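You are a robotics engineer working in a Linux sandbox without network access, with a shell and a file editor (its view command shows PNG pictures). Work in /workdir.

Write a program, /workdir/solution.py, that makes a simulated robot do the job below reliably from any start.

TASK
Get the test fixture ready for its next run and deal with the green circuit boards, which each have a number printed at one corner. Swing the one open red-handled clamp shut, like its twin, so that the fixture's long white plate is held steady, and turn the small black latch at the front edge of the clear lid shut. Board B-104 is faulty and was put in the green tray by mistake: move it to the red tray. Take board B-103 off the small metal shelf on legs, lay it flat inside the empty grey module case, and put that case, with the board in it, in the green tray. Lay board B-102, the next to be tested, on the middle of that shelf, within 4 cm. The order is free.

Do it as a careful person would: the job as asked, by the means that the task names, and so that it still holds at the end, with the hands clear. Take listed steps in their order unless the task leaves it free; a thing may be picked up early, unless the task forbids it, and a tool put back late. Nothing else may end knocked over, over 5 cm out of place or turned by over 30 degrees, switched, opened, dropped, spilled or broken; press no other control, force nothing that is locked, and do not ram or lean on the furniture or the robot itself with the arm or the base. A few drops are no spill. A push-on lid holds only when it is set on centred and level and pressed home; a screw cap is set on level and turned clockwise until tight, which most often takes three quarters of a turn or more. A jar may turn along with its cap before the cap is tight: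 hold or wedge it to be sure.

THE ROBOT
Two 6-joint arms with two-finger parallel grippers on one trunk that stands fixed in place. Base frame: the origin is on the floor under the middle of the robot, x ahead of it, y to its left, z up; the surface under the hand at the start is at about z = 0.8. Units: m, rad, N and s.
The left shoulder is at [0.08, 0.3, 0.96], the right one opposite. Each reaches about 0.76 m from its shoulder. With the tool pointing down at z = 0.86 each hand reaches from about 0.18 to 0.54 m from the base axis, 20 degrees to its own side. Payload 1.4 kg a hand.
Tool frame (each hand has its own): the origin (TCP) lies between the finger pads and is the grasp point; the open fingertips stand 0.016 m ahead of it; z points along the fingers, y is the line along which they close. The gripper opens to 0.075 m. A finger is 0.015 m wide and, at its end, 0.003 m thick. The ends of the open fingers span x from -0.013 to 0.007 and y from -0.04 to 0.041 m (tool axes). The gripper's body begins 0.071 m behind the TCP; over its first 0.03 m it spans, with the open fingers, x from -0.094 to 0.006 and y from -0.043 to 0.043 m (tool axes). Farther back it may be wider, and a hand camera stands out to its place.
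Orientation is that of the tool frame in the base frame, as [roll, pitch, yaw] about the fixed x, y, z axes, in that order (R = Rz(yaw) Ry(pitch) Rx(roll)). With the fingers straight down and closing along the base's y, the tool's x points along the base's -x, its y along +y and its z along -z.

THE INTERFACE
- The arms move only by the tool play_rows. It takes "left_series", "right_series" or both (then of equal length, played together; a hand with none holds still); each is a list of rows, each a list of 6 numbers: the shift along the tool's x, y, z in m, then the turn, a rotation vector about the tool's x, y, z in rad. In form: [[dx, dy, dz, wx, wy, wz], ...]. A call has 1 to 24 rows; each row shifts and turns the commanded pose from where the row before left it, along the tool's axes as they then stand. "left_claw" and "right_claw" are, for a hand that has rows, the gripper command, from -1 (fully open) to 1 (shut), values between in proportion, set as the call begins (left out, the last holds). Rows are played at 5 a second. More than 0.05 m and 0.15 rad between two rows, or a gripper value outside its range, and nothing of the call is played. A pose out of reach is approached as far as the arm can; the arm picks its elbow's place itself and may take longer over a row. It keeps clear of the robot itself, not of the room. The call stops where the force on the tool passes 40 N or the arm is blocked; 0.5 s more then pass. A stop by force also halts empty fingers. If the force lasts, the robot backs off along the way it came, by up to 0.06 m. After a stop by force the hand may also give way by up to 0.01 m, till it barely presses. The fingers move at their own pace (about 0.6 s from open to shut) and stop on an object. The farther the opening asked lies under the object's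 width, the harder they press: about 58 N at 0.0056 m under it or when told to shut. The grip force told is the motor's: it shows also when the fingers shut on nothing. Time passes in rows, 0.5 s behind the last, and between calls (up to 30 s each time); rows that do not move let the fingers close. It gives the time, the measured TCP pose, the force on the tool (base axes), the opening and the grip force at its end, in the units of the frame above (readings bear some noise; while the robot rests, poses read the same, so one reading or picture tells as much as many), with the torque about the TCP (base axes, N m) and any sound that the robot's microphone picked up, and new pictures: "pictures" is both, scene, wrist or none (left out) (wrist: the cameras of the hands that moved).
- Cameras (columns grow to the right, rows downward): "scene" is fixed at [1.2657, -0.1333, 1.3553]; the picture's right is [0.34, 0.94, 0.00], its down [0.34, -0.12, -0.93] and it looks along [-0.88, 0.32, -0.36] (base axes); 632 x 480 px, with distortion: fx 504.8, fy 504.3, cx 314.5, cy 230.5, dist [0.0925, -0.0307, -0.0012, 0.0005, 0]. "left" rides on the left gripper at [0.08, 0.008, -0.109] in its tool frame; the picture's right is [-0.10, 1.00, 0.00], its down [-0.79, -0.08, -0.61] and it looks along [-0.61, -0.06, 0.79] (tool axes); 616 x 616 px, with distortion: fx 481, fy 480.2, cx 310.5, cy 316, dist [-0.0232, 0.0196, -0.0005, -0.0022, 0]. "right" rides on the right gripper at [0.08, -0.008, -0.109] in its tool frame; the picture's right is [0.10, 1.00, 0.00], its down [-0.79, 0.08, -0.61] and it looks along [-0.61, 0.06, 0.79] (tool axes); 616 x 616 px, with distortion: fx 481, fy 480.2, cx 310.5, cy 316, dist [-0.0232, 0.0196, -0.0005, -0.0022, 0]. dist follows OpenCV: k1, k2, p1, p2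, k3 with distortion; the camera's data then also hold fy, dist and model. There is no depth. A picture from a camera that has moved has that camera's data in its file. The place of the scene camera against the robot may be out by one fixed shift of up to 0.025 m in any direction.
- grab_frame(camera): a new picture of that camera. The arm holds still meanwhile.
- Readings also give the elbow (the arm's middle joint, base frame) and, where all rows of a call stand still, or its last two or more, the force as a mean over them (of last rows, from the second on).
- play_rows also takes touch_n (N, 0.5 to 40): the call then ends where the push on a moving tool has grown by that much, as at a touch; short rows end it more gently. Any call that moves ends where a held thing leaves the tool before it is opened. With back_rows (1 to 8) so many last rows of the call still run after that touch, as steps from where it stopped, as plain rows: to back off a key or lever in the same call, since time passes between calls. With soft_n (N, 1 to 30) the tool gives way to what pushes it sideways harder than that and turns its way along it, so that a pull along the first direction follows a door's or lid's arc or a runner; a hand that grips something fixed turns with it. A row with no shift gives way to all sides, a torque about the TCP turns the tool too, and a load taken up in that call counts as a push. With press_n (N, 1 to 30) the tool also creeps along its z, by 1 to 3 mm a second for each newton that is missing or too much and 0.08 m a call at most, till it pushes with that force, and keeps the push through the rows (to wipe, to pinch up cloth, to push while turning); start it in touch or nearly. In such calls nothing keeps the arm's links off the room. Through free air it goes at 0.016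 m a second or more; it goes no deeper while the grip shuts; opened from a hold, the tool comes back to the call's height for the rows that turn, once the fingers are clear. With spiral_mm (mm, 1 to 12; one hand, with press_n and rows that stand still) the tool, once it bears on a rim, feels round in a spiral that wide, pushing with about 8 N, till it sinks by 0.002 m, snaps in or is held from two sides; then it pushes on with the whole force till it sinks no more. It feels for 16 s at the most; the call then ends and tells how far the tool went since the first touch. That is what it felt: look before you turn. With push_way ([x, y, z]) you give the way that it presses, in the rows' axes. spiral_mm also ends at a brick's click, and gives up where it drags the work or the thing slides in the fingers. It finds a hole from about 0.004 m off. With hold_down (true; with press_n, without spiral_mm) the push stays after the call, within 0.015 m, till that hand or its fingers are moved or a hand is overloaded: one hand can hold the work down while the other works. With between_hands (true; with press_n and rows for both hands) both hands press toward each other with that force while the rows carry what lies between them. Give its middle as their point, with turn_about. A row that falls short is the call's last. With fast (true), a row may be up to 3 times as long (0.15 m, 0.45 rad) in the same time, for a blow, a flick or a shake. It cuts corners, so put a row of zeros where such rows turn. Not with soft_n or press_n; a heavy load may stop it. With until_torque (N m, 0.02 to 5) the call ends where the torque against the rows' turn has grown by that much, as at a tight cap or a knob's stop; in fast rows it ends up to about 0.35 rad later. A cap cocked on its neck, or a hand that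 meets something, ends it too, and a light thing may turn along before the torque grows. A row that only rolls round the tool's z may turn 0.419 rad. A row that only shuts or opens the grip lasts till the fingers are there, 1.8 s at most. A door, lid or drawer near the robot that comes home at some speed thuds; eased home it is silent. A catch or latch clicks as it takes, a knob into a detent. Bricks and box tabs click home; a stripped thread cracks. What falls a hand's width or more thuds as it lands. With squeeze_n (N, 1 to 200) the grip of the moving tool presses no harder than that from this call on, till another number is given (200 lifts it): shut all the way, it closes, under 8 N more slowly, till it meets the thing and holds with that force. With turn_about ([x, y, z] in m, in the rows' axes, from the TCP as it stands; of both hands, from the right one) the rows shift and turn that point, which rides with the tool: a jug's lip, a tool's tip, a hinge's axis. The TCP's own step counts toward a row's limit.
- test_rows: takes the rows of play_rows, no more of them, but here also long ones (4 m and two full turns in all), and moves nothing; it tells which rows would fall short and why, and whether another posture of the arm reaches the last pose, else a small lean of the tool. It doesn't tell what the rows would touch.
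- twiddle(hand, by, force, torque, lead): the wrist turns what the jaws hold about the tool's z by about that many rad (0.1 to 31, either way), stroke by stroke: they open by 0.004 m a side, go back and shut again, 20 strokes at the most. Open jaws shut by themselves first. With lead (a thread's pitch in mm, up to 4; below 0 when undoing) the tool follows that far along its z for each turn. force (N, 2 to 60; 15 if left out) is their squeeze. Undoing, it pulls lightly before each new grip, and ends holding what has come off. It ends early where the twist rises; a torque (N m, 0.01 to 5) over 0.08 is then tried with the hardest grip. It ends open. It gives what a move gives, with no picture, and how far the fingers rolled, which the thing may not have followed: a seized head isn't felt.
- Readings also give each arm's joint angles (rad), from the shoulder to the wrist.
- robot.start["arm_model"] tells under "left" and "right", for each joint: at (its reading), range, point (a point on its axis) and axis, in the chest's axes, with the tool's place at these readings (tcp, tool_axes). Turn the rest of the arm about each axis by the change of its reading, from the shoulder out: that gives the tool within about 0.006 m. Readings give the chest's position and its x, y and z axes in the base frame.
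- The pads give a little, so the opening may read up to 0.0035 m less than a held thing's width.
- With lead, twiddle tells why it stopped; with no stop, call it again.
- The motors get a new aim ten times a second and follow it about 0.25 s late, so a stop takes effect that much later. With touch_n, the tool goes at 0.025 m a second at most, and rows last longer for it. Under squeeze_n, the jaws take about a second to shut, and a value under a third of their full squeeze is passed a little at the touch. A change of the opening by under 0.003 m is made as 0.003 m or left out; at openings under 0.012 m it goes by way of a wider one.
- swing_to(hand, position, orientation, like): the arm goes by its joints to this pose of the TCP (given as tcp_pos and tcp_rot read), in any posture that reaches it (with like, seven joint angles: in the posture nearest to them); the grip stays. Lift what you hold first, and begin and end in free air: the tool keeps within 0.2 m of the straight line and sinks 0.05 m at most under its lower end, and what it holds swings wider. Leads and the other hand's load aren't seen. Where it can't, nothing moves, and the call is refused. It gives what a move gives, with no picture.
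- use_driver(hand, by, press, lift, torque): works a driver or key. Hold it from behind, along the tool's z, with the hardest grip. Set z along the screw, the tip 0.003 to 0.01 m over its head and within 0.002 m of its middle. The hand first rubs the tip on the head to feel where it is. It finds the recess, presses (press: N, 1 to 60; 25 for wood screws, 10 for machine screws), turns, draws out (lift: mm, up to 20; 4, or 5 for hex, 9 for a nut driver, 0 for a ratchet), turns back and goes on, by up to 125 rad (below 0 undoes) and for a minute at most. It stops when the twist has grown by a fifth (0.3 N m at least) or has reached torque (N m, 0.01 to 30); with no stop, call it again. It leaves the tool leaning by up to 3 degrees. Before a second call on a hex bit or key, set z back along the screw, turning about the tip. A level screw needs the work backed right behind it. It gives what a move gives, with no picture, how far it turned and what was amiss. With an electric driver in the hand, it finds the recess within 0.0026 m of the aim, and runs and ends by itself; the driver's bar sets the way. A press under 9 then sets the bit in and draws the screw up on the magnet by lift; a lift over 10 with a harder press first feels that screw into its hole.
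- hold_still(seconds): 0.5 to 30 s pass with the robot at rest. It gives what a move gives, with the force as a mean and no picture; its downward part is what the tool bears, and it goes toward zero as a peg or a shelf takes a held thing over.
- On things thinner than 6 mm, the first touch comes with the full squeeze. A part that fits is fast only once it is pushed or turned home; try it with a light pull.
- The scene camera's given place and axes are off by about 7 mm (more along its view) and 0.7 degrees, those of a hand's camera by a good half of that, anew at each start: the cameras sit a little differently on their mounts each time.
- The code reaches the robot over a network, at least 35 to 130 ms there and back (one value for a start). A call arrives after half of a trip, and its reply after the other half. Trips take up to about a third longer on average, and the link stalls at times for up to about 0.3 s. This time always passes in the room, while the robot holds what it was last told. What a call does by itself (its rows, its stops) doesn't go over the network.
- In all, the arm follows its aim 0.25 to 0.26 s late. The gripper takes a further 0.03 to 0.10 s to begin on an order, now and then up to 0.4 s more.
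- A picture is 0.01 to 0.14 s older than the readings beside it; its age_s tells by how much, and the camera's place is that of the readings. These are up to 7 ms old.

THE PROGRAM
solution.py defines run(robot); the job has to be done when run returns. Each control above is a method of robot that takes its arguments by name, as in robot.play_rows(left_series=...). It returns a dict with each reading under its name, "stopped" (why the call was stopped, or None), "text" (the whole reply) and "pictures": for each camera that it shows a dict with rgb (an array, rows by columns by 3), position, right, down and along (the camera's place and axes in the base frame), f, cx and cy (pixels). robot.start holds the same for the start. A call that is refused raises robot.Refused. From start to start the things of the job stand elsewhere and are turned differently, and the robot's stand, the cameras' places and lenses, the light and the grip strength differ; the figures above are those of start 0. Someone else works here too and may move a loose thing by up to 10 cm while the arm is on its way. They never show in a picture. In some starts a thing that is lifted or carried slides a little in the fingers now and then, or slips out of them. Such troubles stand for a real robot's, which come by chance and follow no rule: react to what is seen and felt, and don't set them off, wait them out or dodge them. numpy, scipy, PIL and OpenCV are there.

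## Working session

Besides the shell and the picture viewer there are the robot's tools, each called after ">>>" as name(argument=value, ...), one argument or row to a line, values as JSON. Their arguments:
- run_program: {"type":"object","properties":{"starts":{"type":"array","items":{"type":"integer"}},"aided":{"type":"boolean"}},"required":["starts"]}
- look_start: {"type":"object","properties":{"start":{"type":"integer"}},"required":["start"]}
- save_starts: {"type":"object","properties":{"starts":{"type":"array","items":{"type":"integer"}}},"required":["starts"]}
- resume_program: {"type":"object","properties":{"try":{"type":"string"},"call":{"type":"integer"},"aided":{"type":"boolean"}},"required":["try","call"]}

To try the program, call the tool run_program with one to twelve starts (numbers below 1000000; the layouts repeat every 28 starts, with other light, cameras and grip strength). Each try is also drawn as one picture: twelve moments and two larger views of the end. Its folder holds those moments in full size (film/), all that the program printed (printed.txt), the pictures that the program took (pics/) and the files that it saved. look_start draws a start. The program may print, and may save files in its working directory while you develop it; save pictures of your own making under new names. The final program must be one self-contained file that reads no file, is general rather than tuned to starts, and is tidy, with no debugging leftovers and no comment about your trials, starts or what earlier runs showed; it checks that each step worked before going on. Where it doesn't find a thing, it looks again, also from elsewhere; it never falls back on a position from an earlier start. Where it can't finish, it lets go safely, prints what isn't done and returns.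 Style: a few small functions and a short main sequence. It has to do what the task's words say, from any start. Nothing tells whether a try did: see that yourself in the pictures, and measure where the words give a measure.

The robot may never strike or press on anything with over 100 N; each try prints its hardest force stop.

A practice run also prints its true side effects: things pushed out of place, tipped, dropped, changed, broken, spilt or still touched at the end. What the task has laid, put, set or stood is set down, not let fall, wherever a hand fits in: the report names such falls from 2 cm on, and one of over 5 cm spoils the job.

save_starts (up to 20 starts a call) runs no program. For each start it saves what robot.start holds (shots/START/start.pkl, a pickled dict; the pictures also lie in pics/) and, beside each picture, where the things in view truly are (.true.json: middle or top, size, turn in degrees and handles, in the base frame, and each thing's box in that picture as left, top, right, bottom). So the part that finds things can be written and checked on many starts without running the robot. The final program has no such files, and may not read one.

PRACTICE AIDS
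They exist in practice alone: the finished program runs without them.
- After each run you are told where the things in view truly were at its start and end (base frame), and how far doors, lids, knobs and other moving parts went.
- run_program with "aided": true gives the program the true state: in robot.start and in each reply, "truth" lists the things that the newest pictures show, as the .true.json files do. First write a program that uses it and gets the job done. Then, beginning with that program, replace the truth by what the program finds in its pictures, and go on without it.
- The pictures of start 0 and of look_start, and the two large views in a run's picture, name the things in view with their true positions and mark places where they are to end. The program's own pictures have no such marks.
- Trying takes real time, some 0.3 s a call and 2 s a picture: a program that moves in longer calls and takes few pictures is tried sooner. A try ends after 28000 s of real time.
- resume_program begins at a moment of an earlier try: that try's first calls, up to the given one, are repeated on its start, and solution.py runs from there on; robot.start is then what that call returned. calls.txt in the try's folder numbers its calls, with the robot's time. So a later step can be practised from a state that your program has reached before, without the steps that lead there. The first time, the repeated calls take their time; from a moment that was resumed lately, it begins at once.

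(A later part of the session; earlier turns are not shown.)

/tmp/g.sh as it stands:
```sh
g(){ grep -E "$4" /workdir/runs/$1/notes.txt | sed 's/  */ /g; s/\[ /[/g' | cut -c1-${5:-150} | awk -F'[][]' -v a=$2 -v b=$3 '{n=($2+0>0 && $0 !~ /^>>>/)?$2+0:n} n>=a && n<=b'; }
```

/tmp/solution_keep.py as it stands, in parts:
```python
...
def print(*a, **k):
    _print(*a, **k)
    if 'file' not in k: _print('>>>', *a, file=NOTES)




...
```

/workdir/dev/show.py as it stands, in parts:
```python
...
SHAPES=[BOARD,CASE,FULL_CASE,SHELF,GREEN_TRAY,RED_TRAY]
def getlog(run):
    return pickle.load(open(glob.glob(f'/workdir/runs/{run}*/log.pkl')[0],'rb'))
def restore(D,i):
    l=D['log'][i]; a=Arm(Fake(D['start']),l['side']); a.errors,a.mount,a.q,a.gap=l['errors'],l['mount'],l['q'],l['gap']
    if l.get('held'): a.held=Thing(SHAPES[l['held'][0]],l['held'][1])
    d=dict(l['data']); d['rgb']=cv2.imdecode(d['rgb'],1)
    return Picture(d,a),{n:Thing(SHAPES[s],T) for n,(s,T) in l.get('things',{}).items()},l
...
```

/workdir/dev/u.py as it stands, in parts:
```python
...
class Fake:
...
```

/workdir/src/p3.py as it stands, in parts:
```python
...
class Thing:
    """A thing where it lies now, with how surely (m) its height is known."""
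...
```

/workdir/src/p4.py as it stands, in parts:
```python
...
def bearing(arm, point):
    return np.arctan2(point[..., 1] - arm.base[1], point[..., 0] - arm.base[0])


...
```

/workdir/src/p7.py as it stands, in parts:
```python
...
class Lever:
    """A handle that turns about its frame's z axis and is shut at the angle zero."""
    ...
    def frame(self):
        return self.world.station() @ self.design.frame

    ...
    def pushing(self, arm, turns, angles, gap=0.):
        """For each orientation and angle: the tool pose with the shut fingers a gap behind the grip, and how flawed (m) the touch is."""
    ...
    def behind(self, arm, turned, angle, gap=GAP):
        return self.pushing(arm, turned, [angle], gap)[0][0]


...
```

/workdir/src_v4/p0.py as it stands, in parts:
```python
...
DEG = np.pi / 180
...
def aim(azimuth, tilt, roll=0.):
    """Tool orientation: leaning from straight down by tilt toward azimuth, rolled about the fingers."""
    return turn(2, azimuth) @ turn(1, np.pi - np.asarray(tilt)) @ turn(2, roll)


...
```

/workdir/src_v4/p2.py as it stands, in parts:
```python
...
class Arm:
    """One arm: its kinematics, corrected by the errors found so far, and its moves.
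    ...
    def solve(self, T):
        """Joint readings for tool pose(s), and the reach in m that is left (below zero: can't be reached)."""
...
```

>>> run_program(
  starts=[132,134,135,136,139,115],
  aided=true,
)

```text
start 132: the program ran to its end; ended at 826 s after 460 calls; force stops 0; side effects: none; picture: runs/022_start132/film.png
truly, at the start (base frame, m): console-side clamp lever middle [0.78, 0.091, 0.932], turned to 58.0 degrees (shut 0.0, open 58.0); lid latch middle [0.677, -0.366, 0.936], turned to 90.0 degrees (shut 0.0, open 90.0); circuit board middle [0.4, -0.33, 0.813], turned 90.0 degrees; circuit board middle [0.566, -0.064, 0.97], turned 128.0 degrees; grey module case middle [0.425, -0.153, 0.807], turned -62.0 degrees; green tray top [0.4, -0.33, 0.803], turned 90.0 degrees; circuit board middle [0.277, -0.139, 0.809], turned -101.0 degrees; pick-off shelf top [0.59, -0.074, 0.961], turned 90.0 degrees; pass tray middle [0.4, -0.33, 0.811], turned 90.0 degrees; emergency stop button middle [0.51, 0.335, 0.886], slid to 0.0 (shut 0.0, open 0.008); flash button middle [0.502, 0.248, 0.835], slid to -0.0 (shut 0.0, open 0.004); programming plug middle [0.5, 0.195, 0.847], turned 90.0 degrees; reset button middle [0.505, 0.425, 0.867], slid to -0.0 (shut 0.0, open 0.004); start button middle [0.505, 0.465, 0.867], slid to -0.0 (shut 0.0, open 0.004); reject tray middle [0.34, 0.106, 0.811], turned -112.0 degrees; module cover middle [0.32, 0.5, 0.818], turned 90.0 degrees
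truly, at the end (base frame, m): console-side clamp lever middle [0.78, 0.045, 0.955], turned to 1.8 degrees (shut 0.0, open 58.0); lid latch middle [0.677, -0.365, 0.936], turned to -0.0 degrees (shut 0.0, open 90.0); circuit board middle [0.335, 0.111, 0.813], turned 157.0 degrees; circuit board middle [0.396, -0.332, 0.815], turned 0.0 degrees; grey module case middle [0.403, -0.331, 0.811], turned -90.0 degrees; green tray top [0.4, -0.33, 0.803], turned 90.0 degrees; circuit board middle [0.59, -0.088, 0.97], turned -75.0 degrees; pick-off shelf top [0.59, -0.074, 0.961], turned 90.0 degrees; module cover middle [0.32, 0.5, 0.818], turned 90.0 degrees; electronics module middle [0.312, 0.5, 0.81], turned 90.0 degrees; pass tray middle [0.4, -0.33, 0.811], turned 90.0 degrees; reset button middle [0.505, 0.425, 0.867], slid to -0.0 (shut 0.0, open 0.004); module cover middle [0.32, 0.65, 0.818], turned 90.0 degrees; start button middle [0.505, 0.465, 0.867], slid to -0.0 (shut 0.0, open 0.004); emergency stop button middle [0.51, 0.335, 0.886], slid to 0.0 (shut 0.0, open 0.008); electronics module middle [0.312, 0.65, 0.81], turned 90.0 degrees
truly, parts that move: console-side clamp lever turns from 0 (shut) to 58 (open) degrees: 58 at the start, 1.8 to 58 on the way, 1.8 at the end; lid latch turns from 0 (shut) to 90 (open) degrees: 90 at the start, -0 to 90 on the way, -0 at the end; emergency stop button slides from 0 (shut) to 8 (open) mm: 0 at the start, 0 to 0 on the way, 0 at the end; flash button slides from 0 (shut) to 4 (open) mm: -0 at the start, -0 to -0 on the way, -0 at the end; reset button slides from 0 (shut) to 4 (open) mm: -0 at the start, -0 to -0 on the way, -0 at the end; start button slides from 0 (shut) to 4 (open) mm: -0 at the start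, -0 to -0 on the way, -0 at the end; press ram slides from 0 (shut) to 60 (open) mm: -0 at the start, -0 to -0 on the way, -0 at the end; console-side clamp arm turns from 0 (shut) to 90 (open) degrees: 88 at the start, 0.2 to 88 on the way, 0.2 at the end
clamp: it is not to be seen
clamp: it is not to be seen
clamp: it is not to be seen
clamp: it is not to be seen
clamp: it is not to be seen
clamp: it is not to be seen
clamp: it is not to be seen
clamp: it is not to be seen
B-102: it is no longer where it was
Not done: the clamp shut.

start 134: the program ran to its end; ended at 483 s after 279 calls; force stops 0; side effects: none; picture: runs/022_start134/film.png
truly, at the start (base frame, m): console-side clamp lever middle [0.78, 0.391, 0.932], turned to 58.0 degrees (shut 0.0, open 58.0); lid latch middle [0.677, -0.066, 0.936], turned to 90.0 degrees (shut 0.0, open 90.0); circuit board middle [0.4, -0.03, 0.813], turned 90.0 degrees; red tray top [0.314, 0.413, 0.803], turned 48.0 degrees; circuit board middle [0.571, 0.223, 0.97], turned -171.0 degrees; grey module case middle [0.438, 0.167, 0.807], turned -46.0 degrees; green tray top [0.4, -0.03, 0.803], turned 90.0 degrees; circuit board middle [0.29, 0.15, 0.809], turned -3.0 degrees; pick-off shelf top [0.59, 0.226, 0.961], turned 90.0 degrees; reject tray middle [0.314, 0.413, 0.811], turned 48.0 degrees; grey case cover middle [0.55, -0.285, 0.806], turned 94.0 degrees; electronics module middle [0.562, 0.385, 0.81], turned 93.0 degrees; module cover middle [0.57, 0.385, 0.818], turned 93.0 degrees; programming plug middle [0.5, 0.495, 0.847], turned 90.0 degrees; programming lead middle [0.622, 0.423, 0.813]; flash button middle [0.502, 0.548, 0.835], slid to -0.0 (shut 0.0, open 0.004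)
truly, at the end (base frame, m): console-side clamp lever middle [0.78, 0.343, 0.955], turned to -0.0 degrees (shut 0.0, open 58.0); lid latch middle [0.677, -0.065, 0.936], turned to -0.0 degrees (shut 0.0, open 90.0); circuit board middle [0.31, 0.417, 0.813], turned 138.0 degrees; red tray top [0.314, 0.413, 0.803], turned 48.0 degrees; circuit board middle [0.393, -0.03, 0.815], turned 180.0 degrees; grey module case middle [0.404, -0.031, 0.811], turned -90.0 degrees; green tray top [0.4, -0.03, 0.803], turned 90.0 degrees; circuit board middle [0.591, 0.215, 0.97], turned 75.0 degrees; pick-off shelf top [0.59, 0.226, 0.961], turned 90.0 degrees; reject tray middle [0.314, 0.413, 0.811], turned 48.0 degrees; programming plug middle [0.5, 0.495, 0.847], turned 90.0 degrees; flash button middle [0.502, 0.548, 0.835], slid to -0.0 (shut 0.0, open 0.004); emergency stop button middle [0.51, 0.635, 0.886], slid to 0.0 (shut 0.0, open 0.008); module cover middle [0.57, 0.385, 0.818], turned 93.0 degrees; electronics module middle [0.562, 0.385, 0.81], turned 93.0 degrees; grey case cover middle [0.55, -0.285, 0.806], turned 94.0 degrees
truly, parts that move: console-side clamp lever turns from 0 (shut) to 58 (open) degrees: 58 at the start, -0 to 58 on the way, -0 at the end; lid latch turns from 0 (shut) to 90 (open) degrees: 90 at the start, -0 to 90 on the way, -0 at the end; flash button slides from 0 (shut) to 4 (open) mm: -0 at the start, -0 to -0 on the way, -0 at the end; console-side clamp arm turns from 0 (shut) to 90 (open) degrees: 88 at the start, 0 to 88 on the way, 0 at the end; emergency stop button slides from 0 (shut) to 8 (open) mm: 0 at the start, 0 to 0 on the way, 0 at the end; sprung pressure fingers slides from 0 (shut) to 3 (open) mm: 1.4 at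 the start, 1.4 to 1.4 on the way, 1.4 at the end; acrylic fixture lid turns from 0 (shut) to 72 (open) degrees: -0 at the start, -0 to -0 on the way, -0 at the end; air regulator knob turns from 0 (shut) to 270 (open) degrees: 225 at the start, 225 to 225 on the way, 225 at the end
case: stopped in row 8 (left hand): the held thing left the tool; the commanded pose is now the measured one
All done.

start 135: the program ran to its end; ended at 443 s after 260 calls; force stops 0; side effects: none; picture: runs/022_start135/film.png
truly, at the start (base frame, m): console-side clamp lever middle [0.78, 0.091, 0.932], turned to 58.0 degrees (shut 0.0, open 58.0); lid latch middle [0.677, -0.366, 0.936], turned to 90.0 degrees (shut 0.0, open 90.0); circuit board middle [0.4, -0.33, 0.813], turned 90.0 degrees; circuit board middle [0.584, -0.092, 0.97], turned 38.0 degrees; grey module case middle [0.408, -0.144, 0.807], turned -98.0 degrees; green tray top [0.4, -0.33, 0.803], turned 90.0 degrees; circuit board middle [0.267, -0.164, 0.809], turned -72.0 degrees; pick-off shelf top [0.59, -0.074, 0.961], turned 90.0 degrees; pass tray middle [0.4, -0.33, 0.811], turned 90.0 degrees; emergency stop button middle [0.51, 0.335, 0.886], slid to 0.0 (shut 0.0, open 0.008); flash button middle [0.502, 0.248, 0.835], slid to -0.0 (shut 0.0, open 0.004); programming plug middle [0.5, 0.195, 0.847], turned 90.0 degrees; reset button middle [0.505, 0.425, 0.867], slid to -0.0 (shut 0.0, open 0.004); start button middle [0.505, 0.465, 0.867], slid to -0.0 (shut 0.0, open 0.004); module cover middle [0.32, 0.5, 0.818], turned 90.0 degrees; electronics module middle [0.312, 0.5, 0.81], turned 90.0 degrees
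truly, at the end (base frame, m): console-side clamp lever middle [0.78, 0.043, 0.955], turned to -0.0 degrees (shut 0.0, open 58.0); lid latch middle [0.677, -0.365, 0.936], turned to 3.1 degrees (shut 0.0, open 90.0); circuit board middle [0.397, -0.329, 0.815], turned -30.0 degrees; grey module case middle [0.403, -0.332, 0.811], turned -120.0 degrees; green tray top [0.4, -0.33, 0.803], turned 90.0 degrees; circuit board middle [0.588, -0.086, 0.97], turned -150.0 degrees; pick-off shelf top [0.59, -0.074, 0.961], turned 90.0 degrees; module cover middle [0.32, 0.5, 0.818], turned 90.0 degrees; electronics module middle [0.312, 0.5, 0.81], turned 90.0 degrees; pass tray middle [0.4, -0.33, 0.811], turned 90.0 degrees; reset button middle [0.505, 0.425, 0.867], slid to -0.0 (shut 0.0, open 0.004); module cover middle [0.32, 0.65, 0.818], turned 90.0 degrees; emergency stop button middle [0.51, 0.335, 0.886], slid to 0.0 (shut 0.0, open 0.008); start button middle [0.505, 0.465, 0.867], slid to -0.0 (shut 0.0, open 0.004); electronics module middle [0.312, 0.65, 0.81], turned 90.0 degrees; flash button middle [0.502, 0.248, 0.835], slid to -0.0 (shut 0.0, open 0.004)
truly, parts that move: console-side clamp lever turns from 0 (shut) to 58 (open) degrees: 58 at the start, -0 to 58 on the way, -0 at the end; lid latch turns from 0 (shut) to 90 (open) degrees: 90 at the start, 1.3 to 90 on the way, 3.1 at the end; emergency stop button slides from 0 (shut) to 8 (open) mm: 0 at the start, 0 to 0 on the way, 0 at the end; flash button slides from 0 (shut) to 4 (open) mm: -0 at the start, -0 to -0 on the way, -0 at the end; reset button slides from 0 (shut) to 4 (open) mm: -0 at the start, -0 to -0 on the way, -0 at the end; start button slides from 0 (shut) to 4 (open) mm: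 -0 at the start, -0 to -0 on the way, -0 at the end; press ram slides from 0 (shut) to 60 (open) mm: -0 at the start, -0 to -0 on the way, -0 at the end; console-side clamp arm turns from 0 (shut) to 90 (open) degrees: 88 at the start, 0 to 88 on the way, 0 at the end
All done.

start 136: the program ran to its end; ended at 503 s after 288 calls; force stops 0; side effects: none; picture: runs/022_start136/film.png
truly, at the start (base frame, m): console-side clamp lever middle [0.78, 0.191, 0.932], turned to 58.0 degrees (shut 0.0, open 58.0); lid latch middle [0.677, -0.266, 0.936], turned to 90.0 degrees (shut 0.0, open 90.0); circuit board middle [0.4, -0.23, 0.813], turned 90.0 degrees; circuit board middle [0.61, 0.04, 0.97], turned -180.0 degrees; grey module case middle [0.442, -0.061, 0.807], turned -161.0 degrees; green tray top [0.4, -0.23, 0.803], turned 90.0 degrees; circuit board middle [0.286, -0.059, 0.809], turned 145.0 degrees; pick-off shelf top [0.59, 0.026, 0.961], turned 90.0 degrees; pass tray middle [0.4, -0.23, 0.811], turned 90.0 degrees; programming plug middle [0.5, 0.295, 0.847], turned 90.0 degrees; flash button middle [0.502, 0.348, 0.835], slid to -0.0 (shut 0.0, open 0.004); emergency stop button middle [0.51, 0.435, 0.886], slid to 0.0 (shut 0.0, open 0.008); reject tray middle [0.364, 0.123, 0.811], turned -79.0 degrees; electronics module middle [0.562, 0.185, 0.81], turned 93.0 degrees; module cover middle [0.57, 0.185, 0.818], turned 93.0 degrees; programming lead middle [0.622, 0.223, 0.813]
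truly, at the end (base frame, m): console-side clamp lever middle [0.78, 0.143, 0.955], turned to -0.0 degrees (shut 0.0, open 58.0); lid latch middle [0.677, -0.265, 0.936], turned to -0.0 degrees (shut 0.0, open 90.0); circuit board middle [0.394, -0.227, 0.815], turned 150.0 degrees; grey module case middle [0.402, -0.232, 0.811], turned -120.0 degrees; green tray top [0.4, -0.23, 0.803], turned 90.0 degrees; circuit board middle [0.589, 0.014, 0.97], turned -120.0 degrees; pick-off shelf top [0.59, 0.026, 0.961], turned 90.0 degrees; module cover middle [0.32, 0.6, 0.818], turned 90.0 degrees; electronics module middle [0.312, 0.6, 0.81], turned 90.0 degrees; emergency stop button middle [0.51, 0.435, 0.886], slid to 0.0 (shut 0.0, open 0.008); pass tray middle [0.4, -0.23, 0.811], turned 90.0 degrees; reset button middle [0.505, 0.525, 0.867], slid to -0.0 (shut 0.0, open 0.004); flash button middle [0.502, 0.348, 0.835], slid to -0.0 (shut 0.0, open 0.004); programming plug middle [0.5, 0.295, 0.847], turned 90.0 degrees; start button middle [0.505, 0.565, 0.867], slid to -0.0 (shut 0.0, open 0.004); reject tray middle [0.364, 0.123, 0.811], turned -79.0 degrees
truly, parts that move: console-side clamp lever turns from 0 (shut) to 58 (open) degrees: 58 at the start, -0 to 58 on the way, -0 at the end; lid latch turns from 0 (shut) to 90 (open) degrees: 90 at the start, -0 to 90 on the way, -0 at the end; flash button slides from 0 (shut) to 4 (open) mm: -0 at the start, -0 to -0 on the way, -0 at the end; emergency stop button slides from 0 (shut) to 8 (open) mm: 0 at the start, 0 to 0 on the way, 0 at the end; reset button slides from 0 (shut) to 4 (open) mm: -0 at the start, -0 to -0 on the way, -0 at the end; tester mode dial turns from 0 (shut) to 60 (open)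 degrees: 0 at the start, 0 to 0 on the way, 0 at the end; start button slides from 0 (shut) to 4 (open) mm: -0 at the start, -0 to -0 on the way, -0 at the end; console-side clamp arm turns from 0 (shut) to 90 (open) degrees: 88 at the start, 0 to 88 on the way, 0 at the end
All done.

start 139: the program ran to its end; ended at 394 s after 234 calls; force stops 0; side effects: none; picture: runs/022_start139/film.png
truly, at the start (base frame, m): console-side clamp lever middle [0.78, 0.391, 0.932], turned to 58.0 degrees (shut 0.0, open 58.0); lid latch middle [0.677, -0.066, 0.936], turned to 90.0 degrees (shut 0.0, open 90.0); circuit board middle [0.4, -0.03, 0.813], turned 90.0 degrees; red tray top [0.351, 0.382, 0.803], turned 159.0 degrees; circuit board middle [0.601, 0.237, 0.97], turned -67.0 degrees; grey module case middle [0.418, 0.154, 0.807], turned -28.0 degrees; green tray top [0.4, -0.03, 0.803], turned 90.0 degrees; circuit board middle [0.28, 0.198, 0.809], turned 98.0 degrees; pick-off shelf top [0.59, 0.226, 0.961], turned 90.0 degrees; reject tray middle [0.351, 0.382, 0.811], turned 159.0 degrees; grey case cover middle [0.55, -0.285, 0.806], turned 94.0 degrees; electronics module middle [0.562, 0.385, 0.81], turned 93.0 degrees; module cover middle [0.57, 0.385, 0.818], turned 93.0 degrees; programming plug middle [0.5, 0.495, 0.847], turned 90.0 degrees; programming lead middle [0.622, 0.423, 0.813]; flash button middle [0.502, 0.548, 0.835], slid to -0.0 (shut 0.0, open 0.004)
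truly, at the end (base frame, m): console-side clamp lever middle [0.78, 0.343, 0.955], turned to -0.0 degrees (shut 0.0, open 58.0); lid latch middle [0.677, -0.065, 0.936], turned to -0.0 degrees (shut 0.0, open 90.0); circuit board middle [0.403, -0.034, 0.815], turned 179.0 degrees; grey module case middle [0.41, -0.032, 0.811], turned -91.0 degrees; green tray top [0.4, -0.03, 0.803], turned 90.0 degrees; circuit board middle [0.589, 0.214, 0.97], turned 165.0 degrees; pick-off shelf top [0.59, 0.226, 0.961], turned 90.0 degrees; reject tray middle [0.351, 0.382, 0.811], turned 159.0 degrees; programming plug middle [0.5, 0.495, 0.847], turned 90.0 degrees; flash button middle [0.502, 0.548, 0.835], slid to -0.0 (shut 0.0, open 0.004); emergency stop button middle [0.51, 0.635, 0.886], slid to 0.0 (shut 0.0, open 0.008); module cover middle [0.57, 0.385, 0.818], turned 93.0 degrees; electronics module middle [0.562, 0.385, 0.81], turned 93.0 degrees; grey case cover middle [0.55, -0.285, 0.806], turned 94.0 degrees; board tray middle [0.57, -0.545, 0.811], turned 90.0 degrees; reset button middle [0.505, 0.725, 0.867], slid to -0.0 (shut 0.0, open 0.004)
truly, parts that move: console-side clamp lever turns from 0 (shut) to 58 (open) degrees: 58 at the start, -0 to 58 on the way, -0 at the end; lid latch turns from 0 (shut) to 90 (open) degrees: 90 at the start, -0 to 90 on the way, -0 at the end; flash button slides from 0 (shut) to 4 (open) mm: -0 at the start, -0 to -0 on the way, -0 at the end; emergency stop button slides from 0 (shut) to 8 (open) mm: 0 at the start, 0 to 0 on the way, 0 at the end; console-side clamp arm turns from 0 (shut) to 90 (open) degrees: 88 at the start, 0 to 88 on the way, 0 at the end; sprung pressure fingers slides from 0 (shut) to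 3 (open) mm: 1.4 at the start, 1.4 to 1.4 on the way, 1.4 at the end; acrylic fixture lid turns from 0 (shut) to 72 (open) degrees: -0 at the start, -0 to -0 on the way, -0 at the end; air regulator knob turns from 0 (shut) to 270 (open) degrees: 225 at the start, 225 to 225 on the way, 225 at the end
All done.

start 115: the program ran to its end; ended at 589 s after 332 calls; force stops 0; side effects: none; picture: runs/022_start115/film.png
truly, at the start (base frame, m): console-side clamp lever middle [0.78, -0.009, 0.932], turned to 58.0 degrees (shut 0.0, open 58.0); lid latch middle [0.677, -0.466, 0.936], turned to 90.0 degrees (shut 0.0, open 90.0); circuit board middle [0.4, -0.43, 0.813], turned 90.0 degrees; red tray top [0.37, -0.005, 0.803], turned -91.0 degrees; circuit board middle [0.621, -0.197, 0.97], turned 179.0 degrees; grey module case middle [0.425, -0.211, 0.807], turned -28.0 degrees; green tray top [0.4, -0.43, 0.803], turned 90.0 degrees; circuit board middle [0.265, -0.228, 0.809], turned -57.0 degrees; pick-off shelf top [0.59, -0.174, 0.961], turned 90.0 degrees; reset button middle [0.505, 0.325, 0.867], slid to -0.0 (shut 0.0, open 0.004); start button middle [0.505, 0.365, 0.867], slid to -0.0 (shut 0.0, open 0.004); emergency stop button middle [0.51, 0.235, 0.886], slid to 0.0 (shut 0.0, open 0.008); module cover middle [0.32, 0.4, 0.818], turned 90.0 degrees; pass tray middle [0.4, -0.43, 0.811], turned 90.0 degrees; electronics module middle [0.312, 0.4, 0.81], turned 90.0 degrees; tester mode dial middle [0.575, 0.3, 0.869], turned to 0.0 degrees (shut 0.0, open 60.0)
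truly, at the end (base frame, m): console-side clamp lever middle [0.78, -0.057, 0.955], turned to -0.0 degrees (shut 0.0, open 58.0); lid latch middle [0.677, -0.465, 0.936], turned to -0.0 degrees (shut 0.0, open 90.0); circuit board middle [0.37, -0.003, 0.813], turned 149.0 degrees; red tray top [0.37, -0.005, 0.803], turned -91.0 degrees; circuit board middle [0.401, -0.431, 0.815], turned -150.0 degrees; grey module case middle [0.407, -0.428, 0.811], turned -60.0 degrees; green tray top [0.4, -0.43, 0.803], turned 90.0 degrees; circuit board middle [0.59, -0.186, 0.97], turned -76.0 degrees; pick-off shelf top [0.59, -0.174, 0.961], turned 90.0 degrees; module cover middle [0.32, 0.4, 0.818], turned 90.0 degrees; electronics module middle [0.312, 0.4, 0.81], turned 90.0 degrees; pass tray middle [0.4, -0.43, 0.811], turned 90.0 degrees; start button middle [0.505, 0.365, 0.867], slid to -0.0 (shut 0.0, open 0.004); reset button middle [0.505, 0.325, 0.867], slid to -0.0 (shut 0.0, open 0.004); emergency stop button middle [0.51, 0.235, 0.886], slid to 0.0 (shut 0.0, open 0.008); flash button middle [0.502, 0.148, 0.835], slid to -0.0 (shut 0.0, open 0.004)
truly, parts that move: console-side clamp lever turns from 0 (shut) to 58 (open) degrees: 58 at the start, -0 to 58 on the way, -0 at the end; lid latch turns from 0 (shut) to 90 (open) degrees: 90 at the start, -0 to 90 on the way, -0 at the end; reset button slides from 0 (shut) to 4 (open) mm: -0 at the start, -0 to -0 on the way, -0 at the end; start button slides from 0 (shut) to 4 (open) mm: -0 at the start, -0 to -0 on the way, -0 at the end; emergency stop button slides from 0 (shut) to 8 (open) mm: 0 at the start, 0 to 0 on the way, 0 at the end; tester mode dial turns from 0 (shut) to 60 (open) degrees: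 0 at the start, 0 to 0 on the way, 0 at the end; flash button slides from 0 (shut) to 4 (open) mm: -0 at the start, -0 to -0 on the way, -0 at the end; tester power switch turns from 0 (shut) to 60 (open) degrees: 60 at the start, 60 to 60 on the way, 60 at the end
B-103: stopped in row 8 (right hand): the held thing left the tool; the commanded pose is now the measured one
All done.
```

```bash
cd /workdir; . /tmp/g.sh; g 022_start132 0 230 'lever|push option left|stroke|lean|shelf view|>>>' 130 | head -42; echo; g 022_start135 0 999 'lever|push option right|stroke|lean|shelf view' 130 | tail -22
```

```text
[142] push option left 0.82 [12. 78. -105.] [22.1 18.2 5.2] [5.9 32.8 26.2] [4.9 1.9 0. ]
[146] shelf view 0.67/0.75 0.67/0.75 [9.3 -9.2 3.4] [8.9 -9.1 3.6]
[148] shelf view 0.58/0.75 0.59/0.75 0.58/0.75 0.57/0.75 [-1.7 -2. 1.9] [-1.7 -2. 1.9] [-1.7 -2. 1.9] [-1.6 -2.4 1.7]
[150] lever clamp 0.692 58 [-0.7 -2.2 -1.4] #54 TRUE 58.0 err [6.1 -4.5 -1.7]
[150] push option left 2.41 [12. 78. -105.] [11. 4.9 2.3] [5.6 32.6 24.4] [4.9 1.9 11. ]
[154] lever clamp 0.52 58 [-0.8 -4.4 -6.6] #55 TRUE 58.0 err [5.3 -8.9 -8.2]
[154] push option left 2.13 [12. 78. -105.] [10.8 4.9 2.3] [5.6 30.2 20.3] [4.8 1.8 11. ]
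[158] stroke [9.8 0.9 -0.7] 0
[159] stroke [5.3 -1.3 -0.6] 0
[160] stroke [14.2 -5.1 0.3] 0
[161] stroke [28.8 2.4 -0.6] 0
[162] stroke [15.1 1.5 -2.2] 0
[163] stroke [1.4 2.2 -1.8] 0
[164] stroke [5.4 1.1 -0. ] 0
[165] stroke [8.1 1.8 0.1] 0
[166] lean [-2.2 1.5 -0.1] 0 [-1.1 -0.9 -6.2] 0
[167] lean [14.6 -0.6 -1. ] 0.639 [-2.1 -1.8 -7.9] 0
[168] lean [-75.7 1.4 -5.1] 0.639 [2.1 1.9 3.6] 0
[169] lean [13.6 -0.2 -4. ] 0.864 [-0. 1. 1.8] 0
[170] lean [-48. -0.8 -3.7] 1.65 [2.2 1.7 3.9] 0
[171] lean [33.5 -0.1 -4.1] 1.72 [0.3 1. 1.4] 0
[172] lean [-48.2 0.5 -3.6] 1.72 [1.6 2.1 5.1] 0
[173] lean [7.7 0.6 -2.5] 1.72 [0.4 -1.2 -1.8] 0
[174] lean [-48.4 -1. -3.2] 2.67 [2.7 0.4 3.4] 0
[180] lever clamp 0.00169 42 [0.2 -0.4 0. ] #56 TRUE 25.0 err [5.5 -9.2 -8.2]
>>> clamp: it is not to be seen
[180] push option left 2.13 [12. 78. -105.] [10.8 4.9 2.3] [5.6 30.2 20.3] [4.8 1.8 11. ]
[182] shelf view 0.62/0.75 0.62/0.75 0.62/0.75 0.61/0.75 [1. -0.4 1.6] [1.1 -0.4 1.6] [1. -0.3 1.7] [1.1 -0.7 1.5]
[184] shelf view 0.60/0.71 0.54/0.70 0.53/0.70 [-0. 0.8 -0.4] [-1.6 3.8 2.7] [-1.4 3.4 2.5]
[186] lever clamp 0.682 24 [2.8 0.6 0.2] #59 TRUE 25.0 err [9.4 -1. 0.2]
[186] push option left 1.82 [-12. 96. 45.] [7.5 4. 3.7] [23.4 27.7 14.5] [1.4 2.5 7.6]
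[188] lever clamp 0.567 26 [-0.1 -1.8 -8.4] #60 TRUE 25.0 err [9.4 -2.8 -8.3]
[188] push option left 1.69 [-12. 96. 45.] [7.6 4. 3.7] [21.8 29. 14.6] [1.4 2.4 7.8]
[194] stroke [-1.7 -0.3 1.1] 0
[195] stroke [10.1 -0.5 -0.2] 0
[196] stroke [-2.2 3.8 -0.5] 0
[197] stroke [-3.2 0.5 -1. ] 0
[198] stroke [1.9 2.1 -0.2] 0
[199] lean [-4.2 1. -0.6] 0 [-0.8 0.7 -0.1] 0
[200] lean [-6.5 1.8 -0.4] 0 [0.6 -1.6 -5.4] 0
[201] lean [6.1 0.1 -2.1] 0 [0. 5. 11.7] 0
[202] lean [25.6 2.2 0.4] 0 [-3.7 -2.7 -10.9] 0

[197] lever clamp 0.592 0 [-3.9 5.7 2.2] #63 TRUE -0.0 err [-3.1 5.2 7.5]
[197] push option right 1.94 [30. 48. -45.] [23.5 41.7 58.9] [5. 15. 29.] [5.8 3.7 1.8]
[201] shelf view 0.66/0.75 0.62/0.75 0.61/0.75 0.57/0.75 [0.5 -0. -0.9] [-0. -0.5 0.7] [-0. -0.5 0.7] [0.3 -0.1 0.1]
[203] shelf view 0.72/0.71 0.72/0.71 0.72/0.71 0.69/0.71 0.60/0.40 [-0.2 1.2 0.8] [-0.2 1.2 0.8] [-0.2 1.2 0.8] [0.3 1.6 0.1] [17.
[205] lever latch 0.531 90 [2.4 3.5 -1.4] #66 TRUE 90.0 err [5. 6.5 0.7]
[205] push option right 1.78 [30. 48. -45.] [22.1 40.5 57.6] [5. 15. 29.] [5.8 3.7 1.7]
[208] lever latch 0.47 90 [0.3 -2. -0.7] #67 TRUE 90.0 err [5.4 4.5 -0. ]
[208] push option right 1.57 [30. 48. -45.] [21.9 40.2 57.4] [5. 15. 29.] [5.8 3.7 1.7]
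[211] stroke [2.6 -0.5 -1.3] 0
[212] stroke [1.3 -2.5 -3.4] 0
[213] stroke [1. -1.6 -3.1] 0
[214] stroke [2. -0.6 -2.8] 0
[215] stroke [1.6 -0.4 -3.4] 0
[216] stroke [2.1 -0.2 -4. ] 0
[217] stroke [1.4 0. -3.2] 0
[218] stroke [2.4 -0.5 -3.4] 0
[219] stroke [1.7 -1.2 -2.7] 0
[220] stroke [0.5 -2.5 -2.6] 0
[221] stroke [0.2 -3. -2.5] 0
[222] stroke [-7.8 -0.1 3.8] 0
[223] lean [-7.2 0.2 4.2] 0 [2.6 0.5 0.8] 1
[229] lever latch 0.576 4 [1.3 -1. 0.1] #68 TRUE 3.1 err [6.7 3.6 0.1]
```

```bash
cd /workdir; cat > dev/t59.py <<'E'
from show import *
from p7 import *
np.set_printoptions(precision=3,suppress=True,linewidth=200)
D=getlog('022_start132'); L=D['log']
class W(World):
    def __init__(s,arms,things): s.arms,s.things,s.drift=arms,things,np.zeros(3)
pic,_,l=restore(D,55); arm=pic.arm; prev=[k for k in L[:55] if 'things' in k][-1]['things']
w=W([arm,Arm(Fake(D['start']),'right')],{n:Thing(SHAPES[s],T) for n,(s,T) in prev.items()})
lever=Lever(w,'clamp'); w.drift=(l['lever'][1]-lever.frame)[:3,3]
print(arm.limits.T, arm.errors, arm.length, arm.bend)
turned=aim(bearing(arm,lever.frame[:3,3])+12*DEG,78*DEG,-105*DEG)
P=lever.pushing(arm,turned,np.linspace(1,0,8))[0]
for T in [*P,*[lever.behind(arm,turned,0,g) for g in (-.004,-.008,-.014)]]: print(*arm.solve(T),T[:3,3])
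E
./py dev/t59.py; sed -n 156,175p runs/022_start132/calls.txt | tr '\n' ';'; ls runs/022_start132/film
```

```text
[[-3.019 -1.536  0.035 -1.536 -1.536 -2.059]
 [ 2.583  2.059  3.054  1.536  1.536  2.059]] [ 0.     0.024 -0.016 -0.08   0.013 -0.007 -0.016 -0.     0.001  0.001 -0.012  0.     0.001  0.001 -0.004 -0.002 -0.006 -0.001] [np.float64(0.020000249998437525), np.float64(0.2639925377733242), np.float64(0.25221574098378563), np.float64(0.0739615462274663)] 0.2401969011636791
[-0.208  1.355  0.665 -0.156 -0.081 -1.844] 0.010749066217026537 [0.783 0.111 0.924]
[-0.217  1.347  0.639 -0.121 -0.089 -1.846] 0.00944355453539536 [0.783 0.106 0.935]
[-0.228  1.348  0.598 -0.081 -0.1   -1.848] 0.007521821390149119 [0.783 0.099 0.944]
[-0.242  1.361  0.535 -0.032 -0.114 -1.851] 0.005026528814959463 [0.783 0.09  0.953]
[-0.259  1.363  0.503 -0.001 -0.13  -1.855] 0.003926389087601678 [0.781 0.08  0.96 ]
[-0.276  1.355  0.498  0.012 -0.148 -1.859] 0.00378196467317482 [0.778 0.07  0.965]
[-0.294  1.351  0.492  0.023 -0.165 -1.863] 0.0036001337309368164 [0.775 0.06  0.969]
[-0.312  1.361  0.463  0.043 -0.182 -1.867] 0.0027691577061803585 [0.773 0.049 0.971]
[-0.318  1.387  0.409  0.071 -0.188 -1.868] 0.0015111731113529592 [0.773 0.045 0.971]
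[-0.324  1.433  0.316  0.119 -0.195 -1.87 ] 0.00022928653775633467 [0.773 0.041 0.971]
[-0.334  1.463  0.256  0.149 -0.204 -1.872] -0.0017380296324362998 [0.773 0.035 0.971]
156 273.9 s play_rows;157 275.2 s play_rows;158 276.6 s play_rows;159 278.5 s play_rows;160 280.1 s play_rows;161 282.2 s play_rows;162 284.6 s play_rows;163 286.4 s play_rows;164 287.9 s play_rows;165 289.6 s play_rows;166 291.0 s play_rows;167 292.2 s play_rows;168 293.9 s play_rows;169 297.5 s play_rows;170 299.1 s play_rows;171 302.0 s play_rows;172 304.2 s play_rows;173 307.1 s play_rows;174 308.5 s play_rows;175 311.4 s play_rows;00_0s.png
01_26s.png
02_67s.png
03_112s.png
04_143s.png
05_208s.png
06_262s.png
07_363s.png
08_449s.png
09_562s.png
10_777s.png
11_826s.png
```

```bash
cd /workdir; ls; wc -l src/*.py; cat src/p7.py
```

```text
__pycache__
build.py
dev
pics
py
runs
shots
solution.py
src
src_v1
src_v2
src_v3
src_v4
start0
tbl.py
v
   63 src/p0.py
  230 src/p1.py
  149 src/p2.py
  136 src/p3.py
  105 src/p4.py
  154 src/p5.py
  270 src/p6.py
  148 src/p7.py
   33 src/p8.py
 1288 total
from p6 import *

Design = namedtuple("Design", "frame open key spheres contact corner surplus lean")
LEVERS = {"clamp": Design(shift(.19, .131, -.061) @ turn(1, -90 * DEG), 58 * DEG, (4, -4, 0, 0),
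                          [(55, -10.2, 0, 1), (55, 0.2, 0, 1), (55, -5, -4, 1), (55, -5, 4, 1), (84.3, -5, 0, 8.3)], (76, 3.3, -15), (93, 4), 0.011, 0.055),
          "latch": Design(shift(.0875, -.28, -.021) @ turn(2, np.pi), 90 * DEG, (-0.6, -0.6, -0.6, 1.2),
                          [(x, y, z, 2.2) for x in (-3.6, 20.3) for y in (-.5, .5) for z in (-3.3, 3.3)], (18, 2.7, -5), (23, 5.5), 0, 0.02)}
CIRCLE = turn(2, np.arange(0, 360, 15) * DEG)[:, :3, 0]
GAP = 0.008


def outline_kernel(points):
    """A filter for the contrast across the hull of points (px from its middle)."""
    mask = cv2.fillConvexPoly(np.zeros((483, 483), np.float32), cv2.convexHull(np.int32(48 * points + 16 * 241)), 1, shift=4)
    mask = cv2.resize(mask, (161, 161), interpolation=cv2.INTER_AREA)
    kernel = mask - cv2.GaussianBlur(mask, (0, 0), 3)
    return 2 * kernel / abs(kernel).sum()


class Lever:
    """A handle that turns about its frame's z axis and is shut at the angle zero."""

    def __init__(self, world, name):
        self.world, self.name, self.design = world, name, LEVERS[name]
        self.angle, self.pushed, self.watcher, self.blocked = self.design.open, False, None, []

    @property
    def frame(self):
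        return self.world.station() @ self.design.frame

    def match(self, pic, slack):
        """Score, angle and shift (camera frame) that lay the grip's outline best on the picture."""
        key = np.clip(pic.rgb / pic.white @ self.design.key[:3] + self.design.key[3], 0, 1).astype(np.float32)
        spheres, found = np.divide(self.design.spheres, 1000), []
        angles, twists = (np.arange(-4 * DEG, self.design.open + 0.1, 2 * DEG), [0]) if self.pushed else ([self.angle], (-0.06, 0, 0.06))
        for angle, twist in product(angles, twists):
            centres = apply(inv(pic.camera()) @ self.frame @ turn(2, angle), spheres[:, :3])
            middle = centres.mean(0)
            window = cv2.getRectSubPix(key, (301, 301), tuple(pic.project(middle)))
            aside = np.moveaxis(np.mgrid[-70:71, -70:71][::-1], 0, -1) / np.diag(pic.K)[:2] * middle[2]
            for depth in np.linspace(-1.5, 1.5, 13) * slack:
                away = middle / norm(middle) * depth
                rim = pic.project(centres + away + CIRCLE[:, None] * spheres[:, 3:]).reshape(-1, 2) - pic.project(middle)
                score = cv2.matchTemplate(window, outline_kernel(rim @ turn(2, twist)[:2, :2]), cv2.TM_CCORR) - 0.015 * ((aside ** 2).sum(2) + depth ** 2) / slack ** 2
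                found.append((score.max(), angle, away + (*aside.reshape(-1, 2)[score.argmax()], 0)))
        return max(found, key=lambda f: f[0])

    def measure(self, arm):
        """Take a picture, and correct the lever's angle and the station's place, as this arm finds it."""
        pic = arm.picture()
        score, angle, offset = self.match(pic, 0.005 if arm is self.watcher else 0.01)
        note("lever", self.name, score, angle / DEG, pic.camera()[:3, :3] @ offset * 1000, lever_truth(self, pic, angle, offset))  #DEV
        if score < 0.25:
            raise Trouble("it is not to be seen")
        self.world.drift = self.world.drift + pic.camera()[:3, :3] @ offset
        self.angle, self.watcher = max(angle, 0), arm

    def pushing(self, arm, turns, angles, gap=0.):
        """For each orientation and angle: the tool pose with the shut fingers a gap behind the grip, and how flawed (m) the touch is."""
        frames, (x, y, z), (end, top) = self.frame @ turn(2, angles), self.design.contact, self.design.corner
        local, finger = at((0, 0, 0), inv(frames) @ turns[..., None, :, :]), np.array(finger_points(0))[:, :3] - (0, 0, 16)
        points, tip = apply(local, finger), finger[:, 2] == 0
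        z = z - points[..., tip, 2].min(-1)
        lead = np.where((points[..., 0] < end - x) & (points[..., 2] < top - z[..., None]) | tip, points[..., 1], np.inf).min(-1)
        poses = frames @ at(np.stack([np.full_like(z, x), y - lead + 1000 * gap, z], -1) / 1000, local) @ shift(z=-0.016)
        short = np.clip(0.004 - arm.solve(poses)[1], 0, self.design.surplus)
        return pose(short[..., None] * self.frame[:3, 2]) @ poses, short + (points[..., tip, 1].min(-1) - lead) / 1000

    def behind(self, arm, turned, angle, gap=GAP):
        return self.pushing(arm, turned, [angle], gap)[0][0]


def drawn_back(T):
    return T @ shift(-0.015, 0, -0.07)


def plan_push(lever, arms):
    """The arm and orientation that push the lever best, and the angle as far as which they reach."""
    swing, tilt, roll = (grid.ravel() * DEG for grid in np.meshgrid(np.arange(-42, 43, 6), np.arange(30, 97, 6), np.arange(-105, 106, 15)))
    angles, world, options = np.linspace(lever.angle, 0, 6), lever.world, []
    for arm in arms:
        turns = aim(bearing(arm, lever.frame[:3, 3]) + swing, tilt, roll)
        poses, flaw = lever.pushing(arm, turns, np.r_[angles[0], angles], np.r_[GAP, 0 * angles])
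        (q, reach), room = arm.solve(poses), world.obstacles(arm, lever.name).room(arm, poses, 0, spare=0.008)
        fine = np.logical_and.accumulate((room > 0.001) & (world.obstacles(arm).room(arm, drawn_back(poses[:, :1]), 0) > MARGIN), 1)
        cost = np.where(fine, 0.03 / (reach + 0.01) + 0.015 / np.minimum(room, 0.02) + 350 * flaw, 25).mean(1)
        cost += 3 * turns[:, :3, 2] @ lever.frame[:3, 2] + 0.2 * norm(q[:, 0] - arm.q, axis=1)
        cost += sum(2 * (norm(six(inv(turned) @ turns)[:, 3:], axis=1) < 0.4) for turned in lever.blocked)
        best = cost.argmin()
        note("push option", arm.side, cost[best], np.array([swing, tilt, roll])[:, best] / DEG, reach[best, [0, 3, 6]] * 1000, np.maximum(room[best, [0, 3, 6]] * 1000, -99), flaw[best, [0, 3, 6]] * 1000)  #DEV
        options.append((cost[best], arm, turns[best], angles[fine[best, 1:]]))
    _, arm, turned, reached = min(options, key=lambda option: option[0])
    if len(reached) < 2:
        raise Trouble("it is out of reach")
    return arm, turned, reached[-1]


def push(arm, lever, turned, end):
    """Lead the shut fingers along the lever's arc and, at its stop, lean on it; counts a click as two signs that it is home, a firm stop as one."""
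    clicks, lean, way = arm.clicks, 0, -lever.frame[:3, 1]
    for T in lever.pushing(arm, turned, np.linspace(lever.angle, end, 2 + int((lever.angle - end) / 0.15)))[0]:
        arm.go(T, 0.006)
        note("stroke", (T - arm.tool())[:3, 3] @ lever.frame[:3, :3] * 1000, arm.clicks - clicks)  #DEV
        if (T - arm.tool())[:3, 3] @ way > 0.016:
            lever.blocked.append(turned)
            raise Trouble("something holds the hand back")
    for gap in () if end else (-0.004, -0.008, -0.011, *[-0.014] * 6):
        if arm.clicks == clicks and lean < lever.design.lean:
            T = lever.behind(arm, turned, 0, gap)
            arm.go(T, 0.006)
            lean += max((T - arm.tool())[:3, 3] @ way, 0)
            note("lean", (T - arm.tool())[:3, 3] @ lever.frame[:3, :3] * 1000, lean * 1000, LAST['reply'][arm.side + '_wrist_force'] @ lever.frame[:3, :3], arm.clicks - clicks)  #DEV
    arm.settle(lever.behind(arm, turned, end), 0.004)
    return 2 * (arm.clicks > clicks) + (lean > lever.design.lean)


def shut(world, name):
    """Push a lever until it is heard or felt, and also seen, to be at its stop."""
    lever, signs, done = Lever(world, name), 0, False
    for attempt in range(8):
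        try:
            arm = plan_push(lever, world.arms)[0]
            if arm is not lever.watcher:
                world.calibrate_on_shelf(arm)
                grip = apply(lever.frame @ turn(2, lever.angle), np.divide(lever.design.contact, 1000))
                world.travel(arm, best_view(arm, grip, 0.25, world.obstacles(arm), 0.5 * (attempt % 3 - 1) * (attempt > 0))[1])
                lever.measure(arm)
            turned = plan_push(lever, [arm])[1]
            arm.open_to(0)
            world.travel(arm, drawn_back(lever.behind(arm, turned, lever.angle)))
            lever.measure(arm)
            _, turned, end = plan_push(lever, [arm])
            world.travel(arm, drawn_back(lever.behind(arm, turned, lever.angle)))
            arm.settle(lever.behind(arm, turned, lever.angle), 0.002)
            lever.pushed = True
            try:
                signs += push(arm, lever, turned, end)
            finally:
                arm.go(drawn_back(arm.tool()), 0.012)
            lever.measure(arm)
            done = signs >= 2 and lever.angle < 7 * DEG
        except Trouble as trouble:
            print(f"{name}: {trouble}")
            lever.watcher = None
        if done:
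            break
    world.drift = np.zeros(3)
    return done
```

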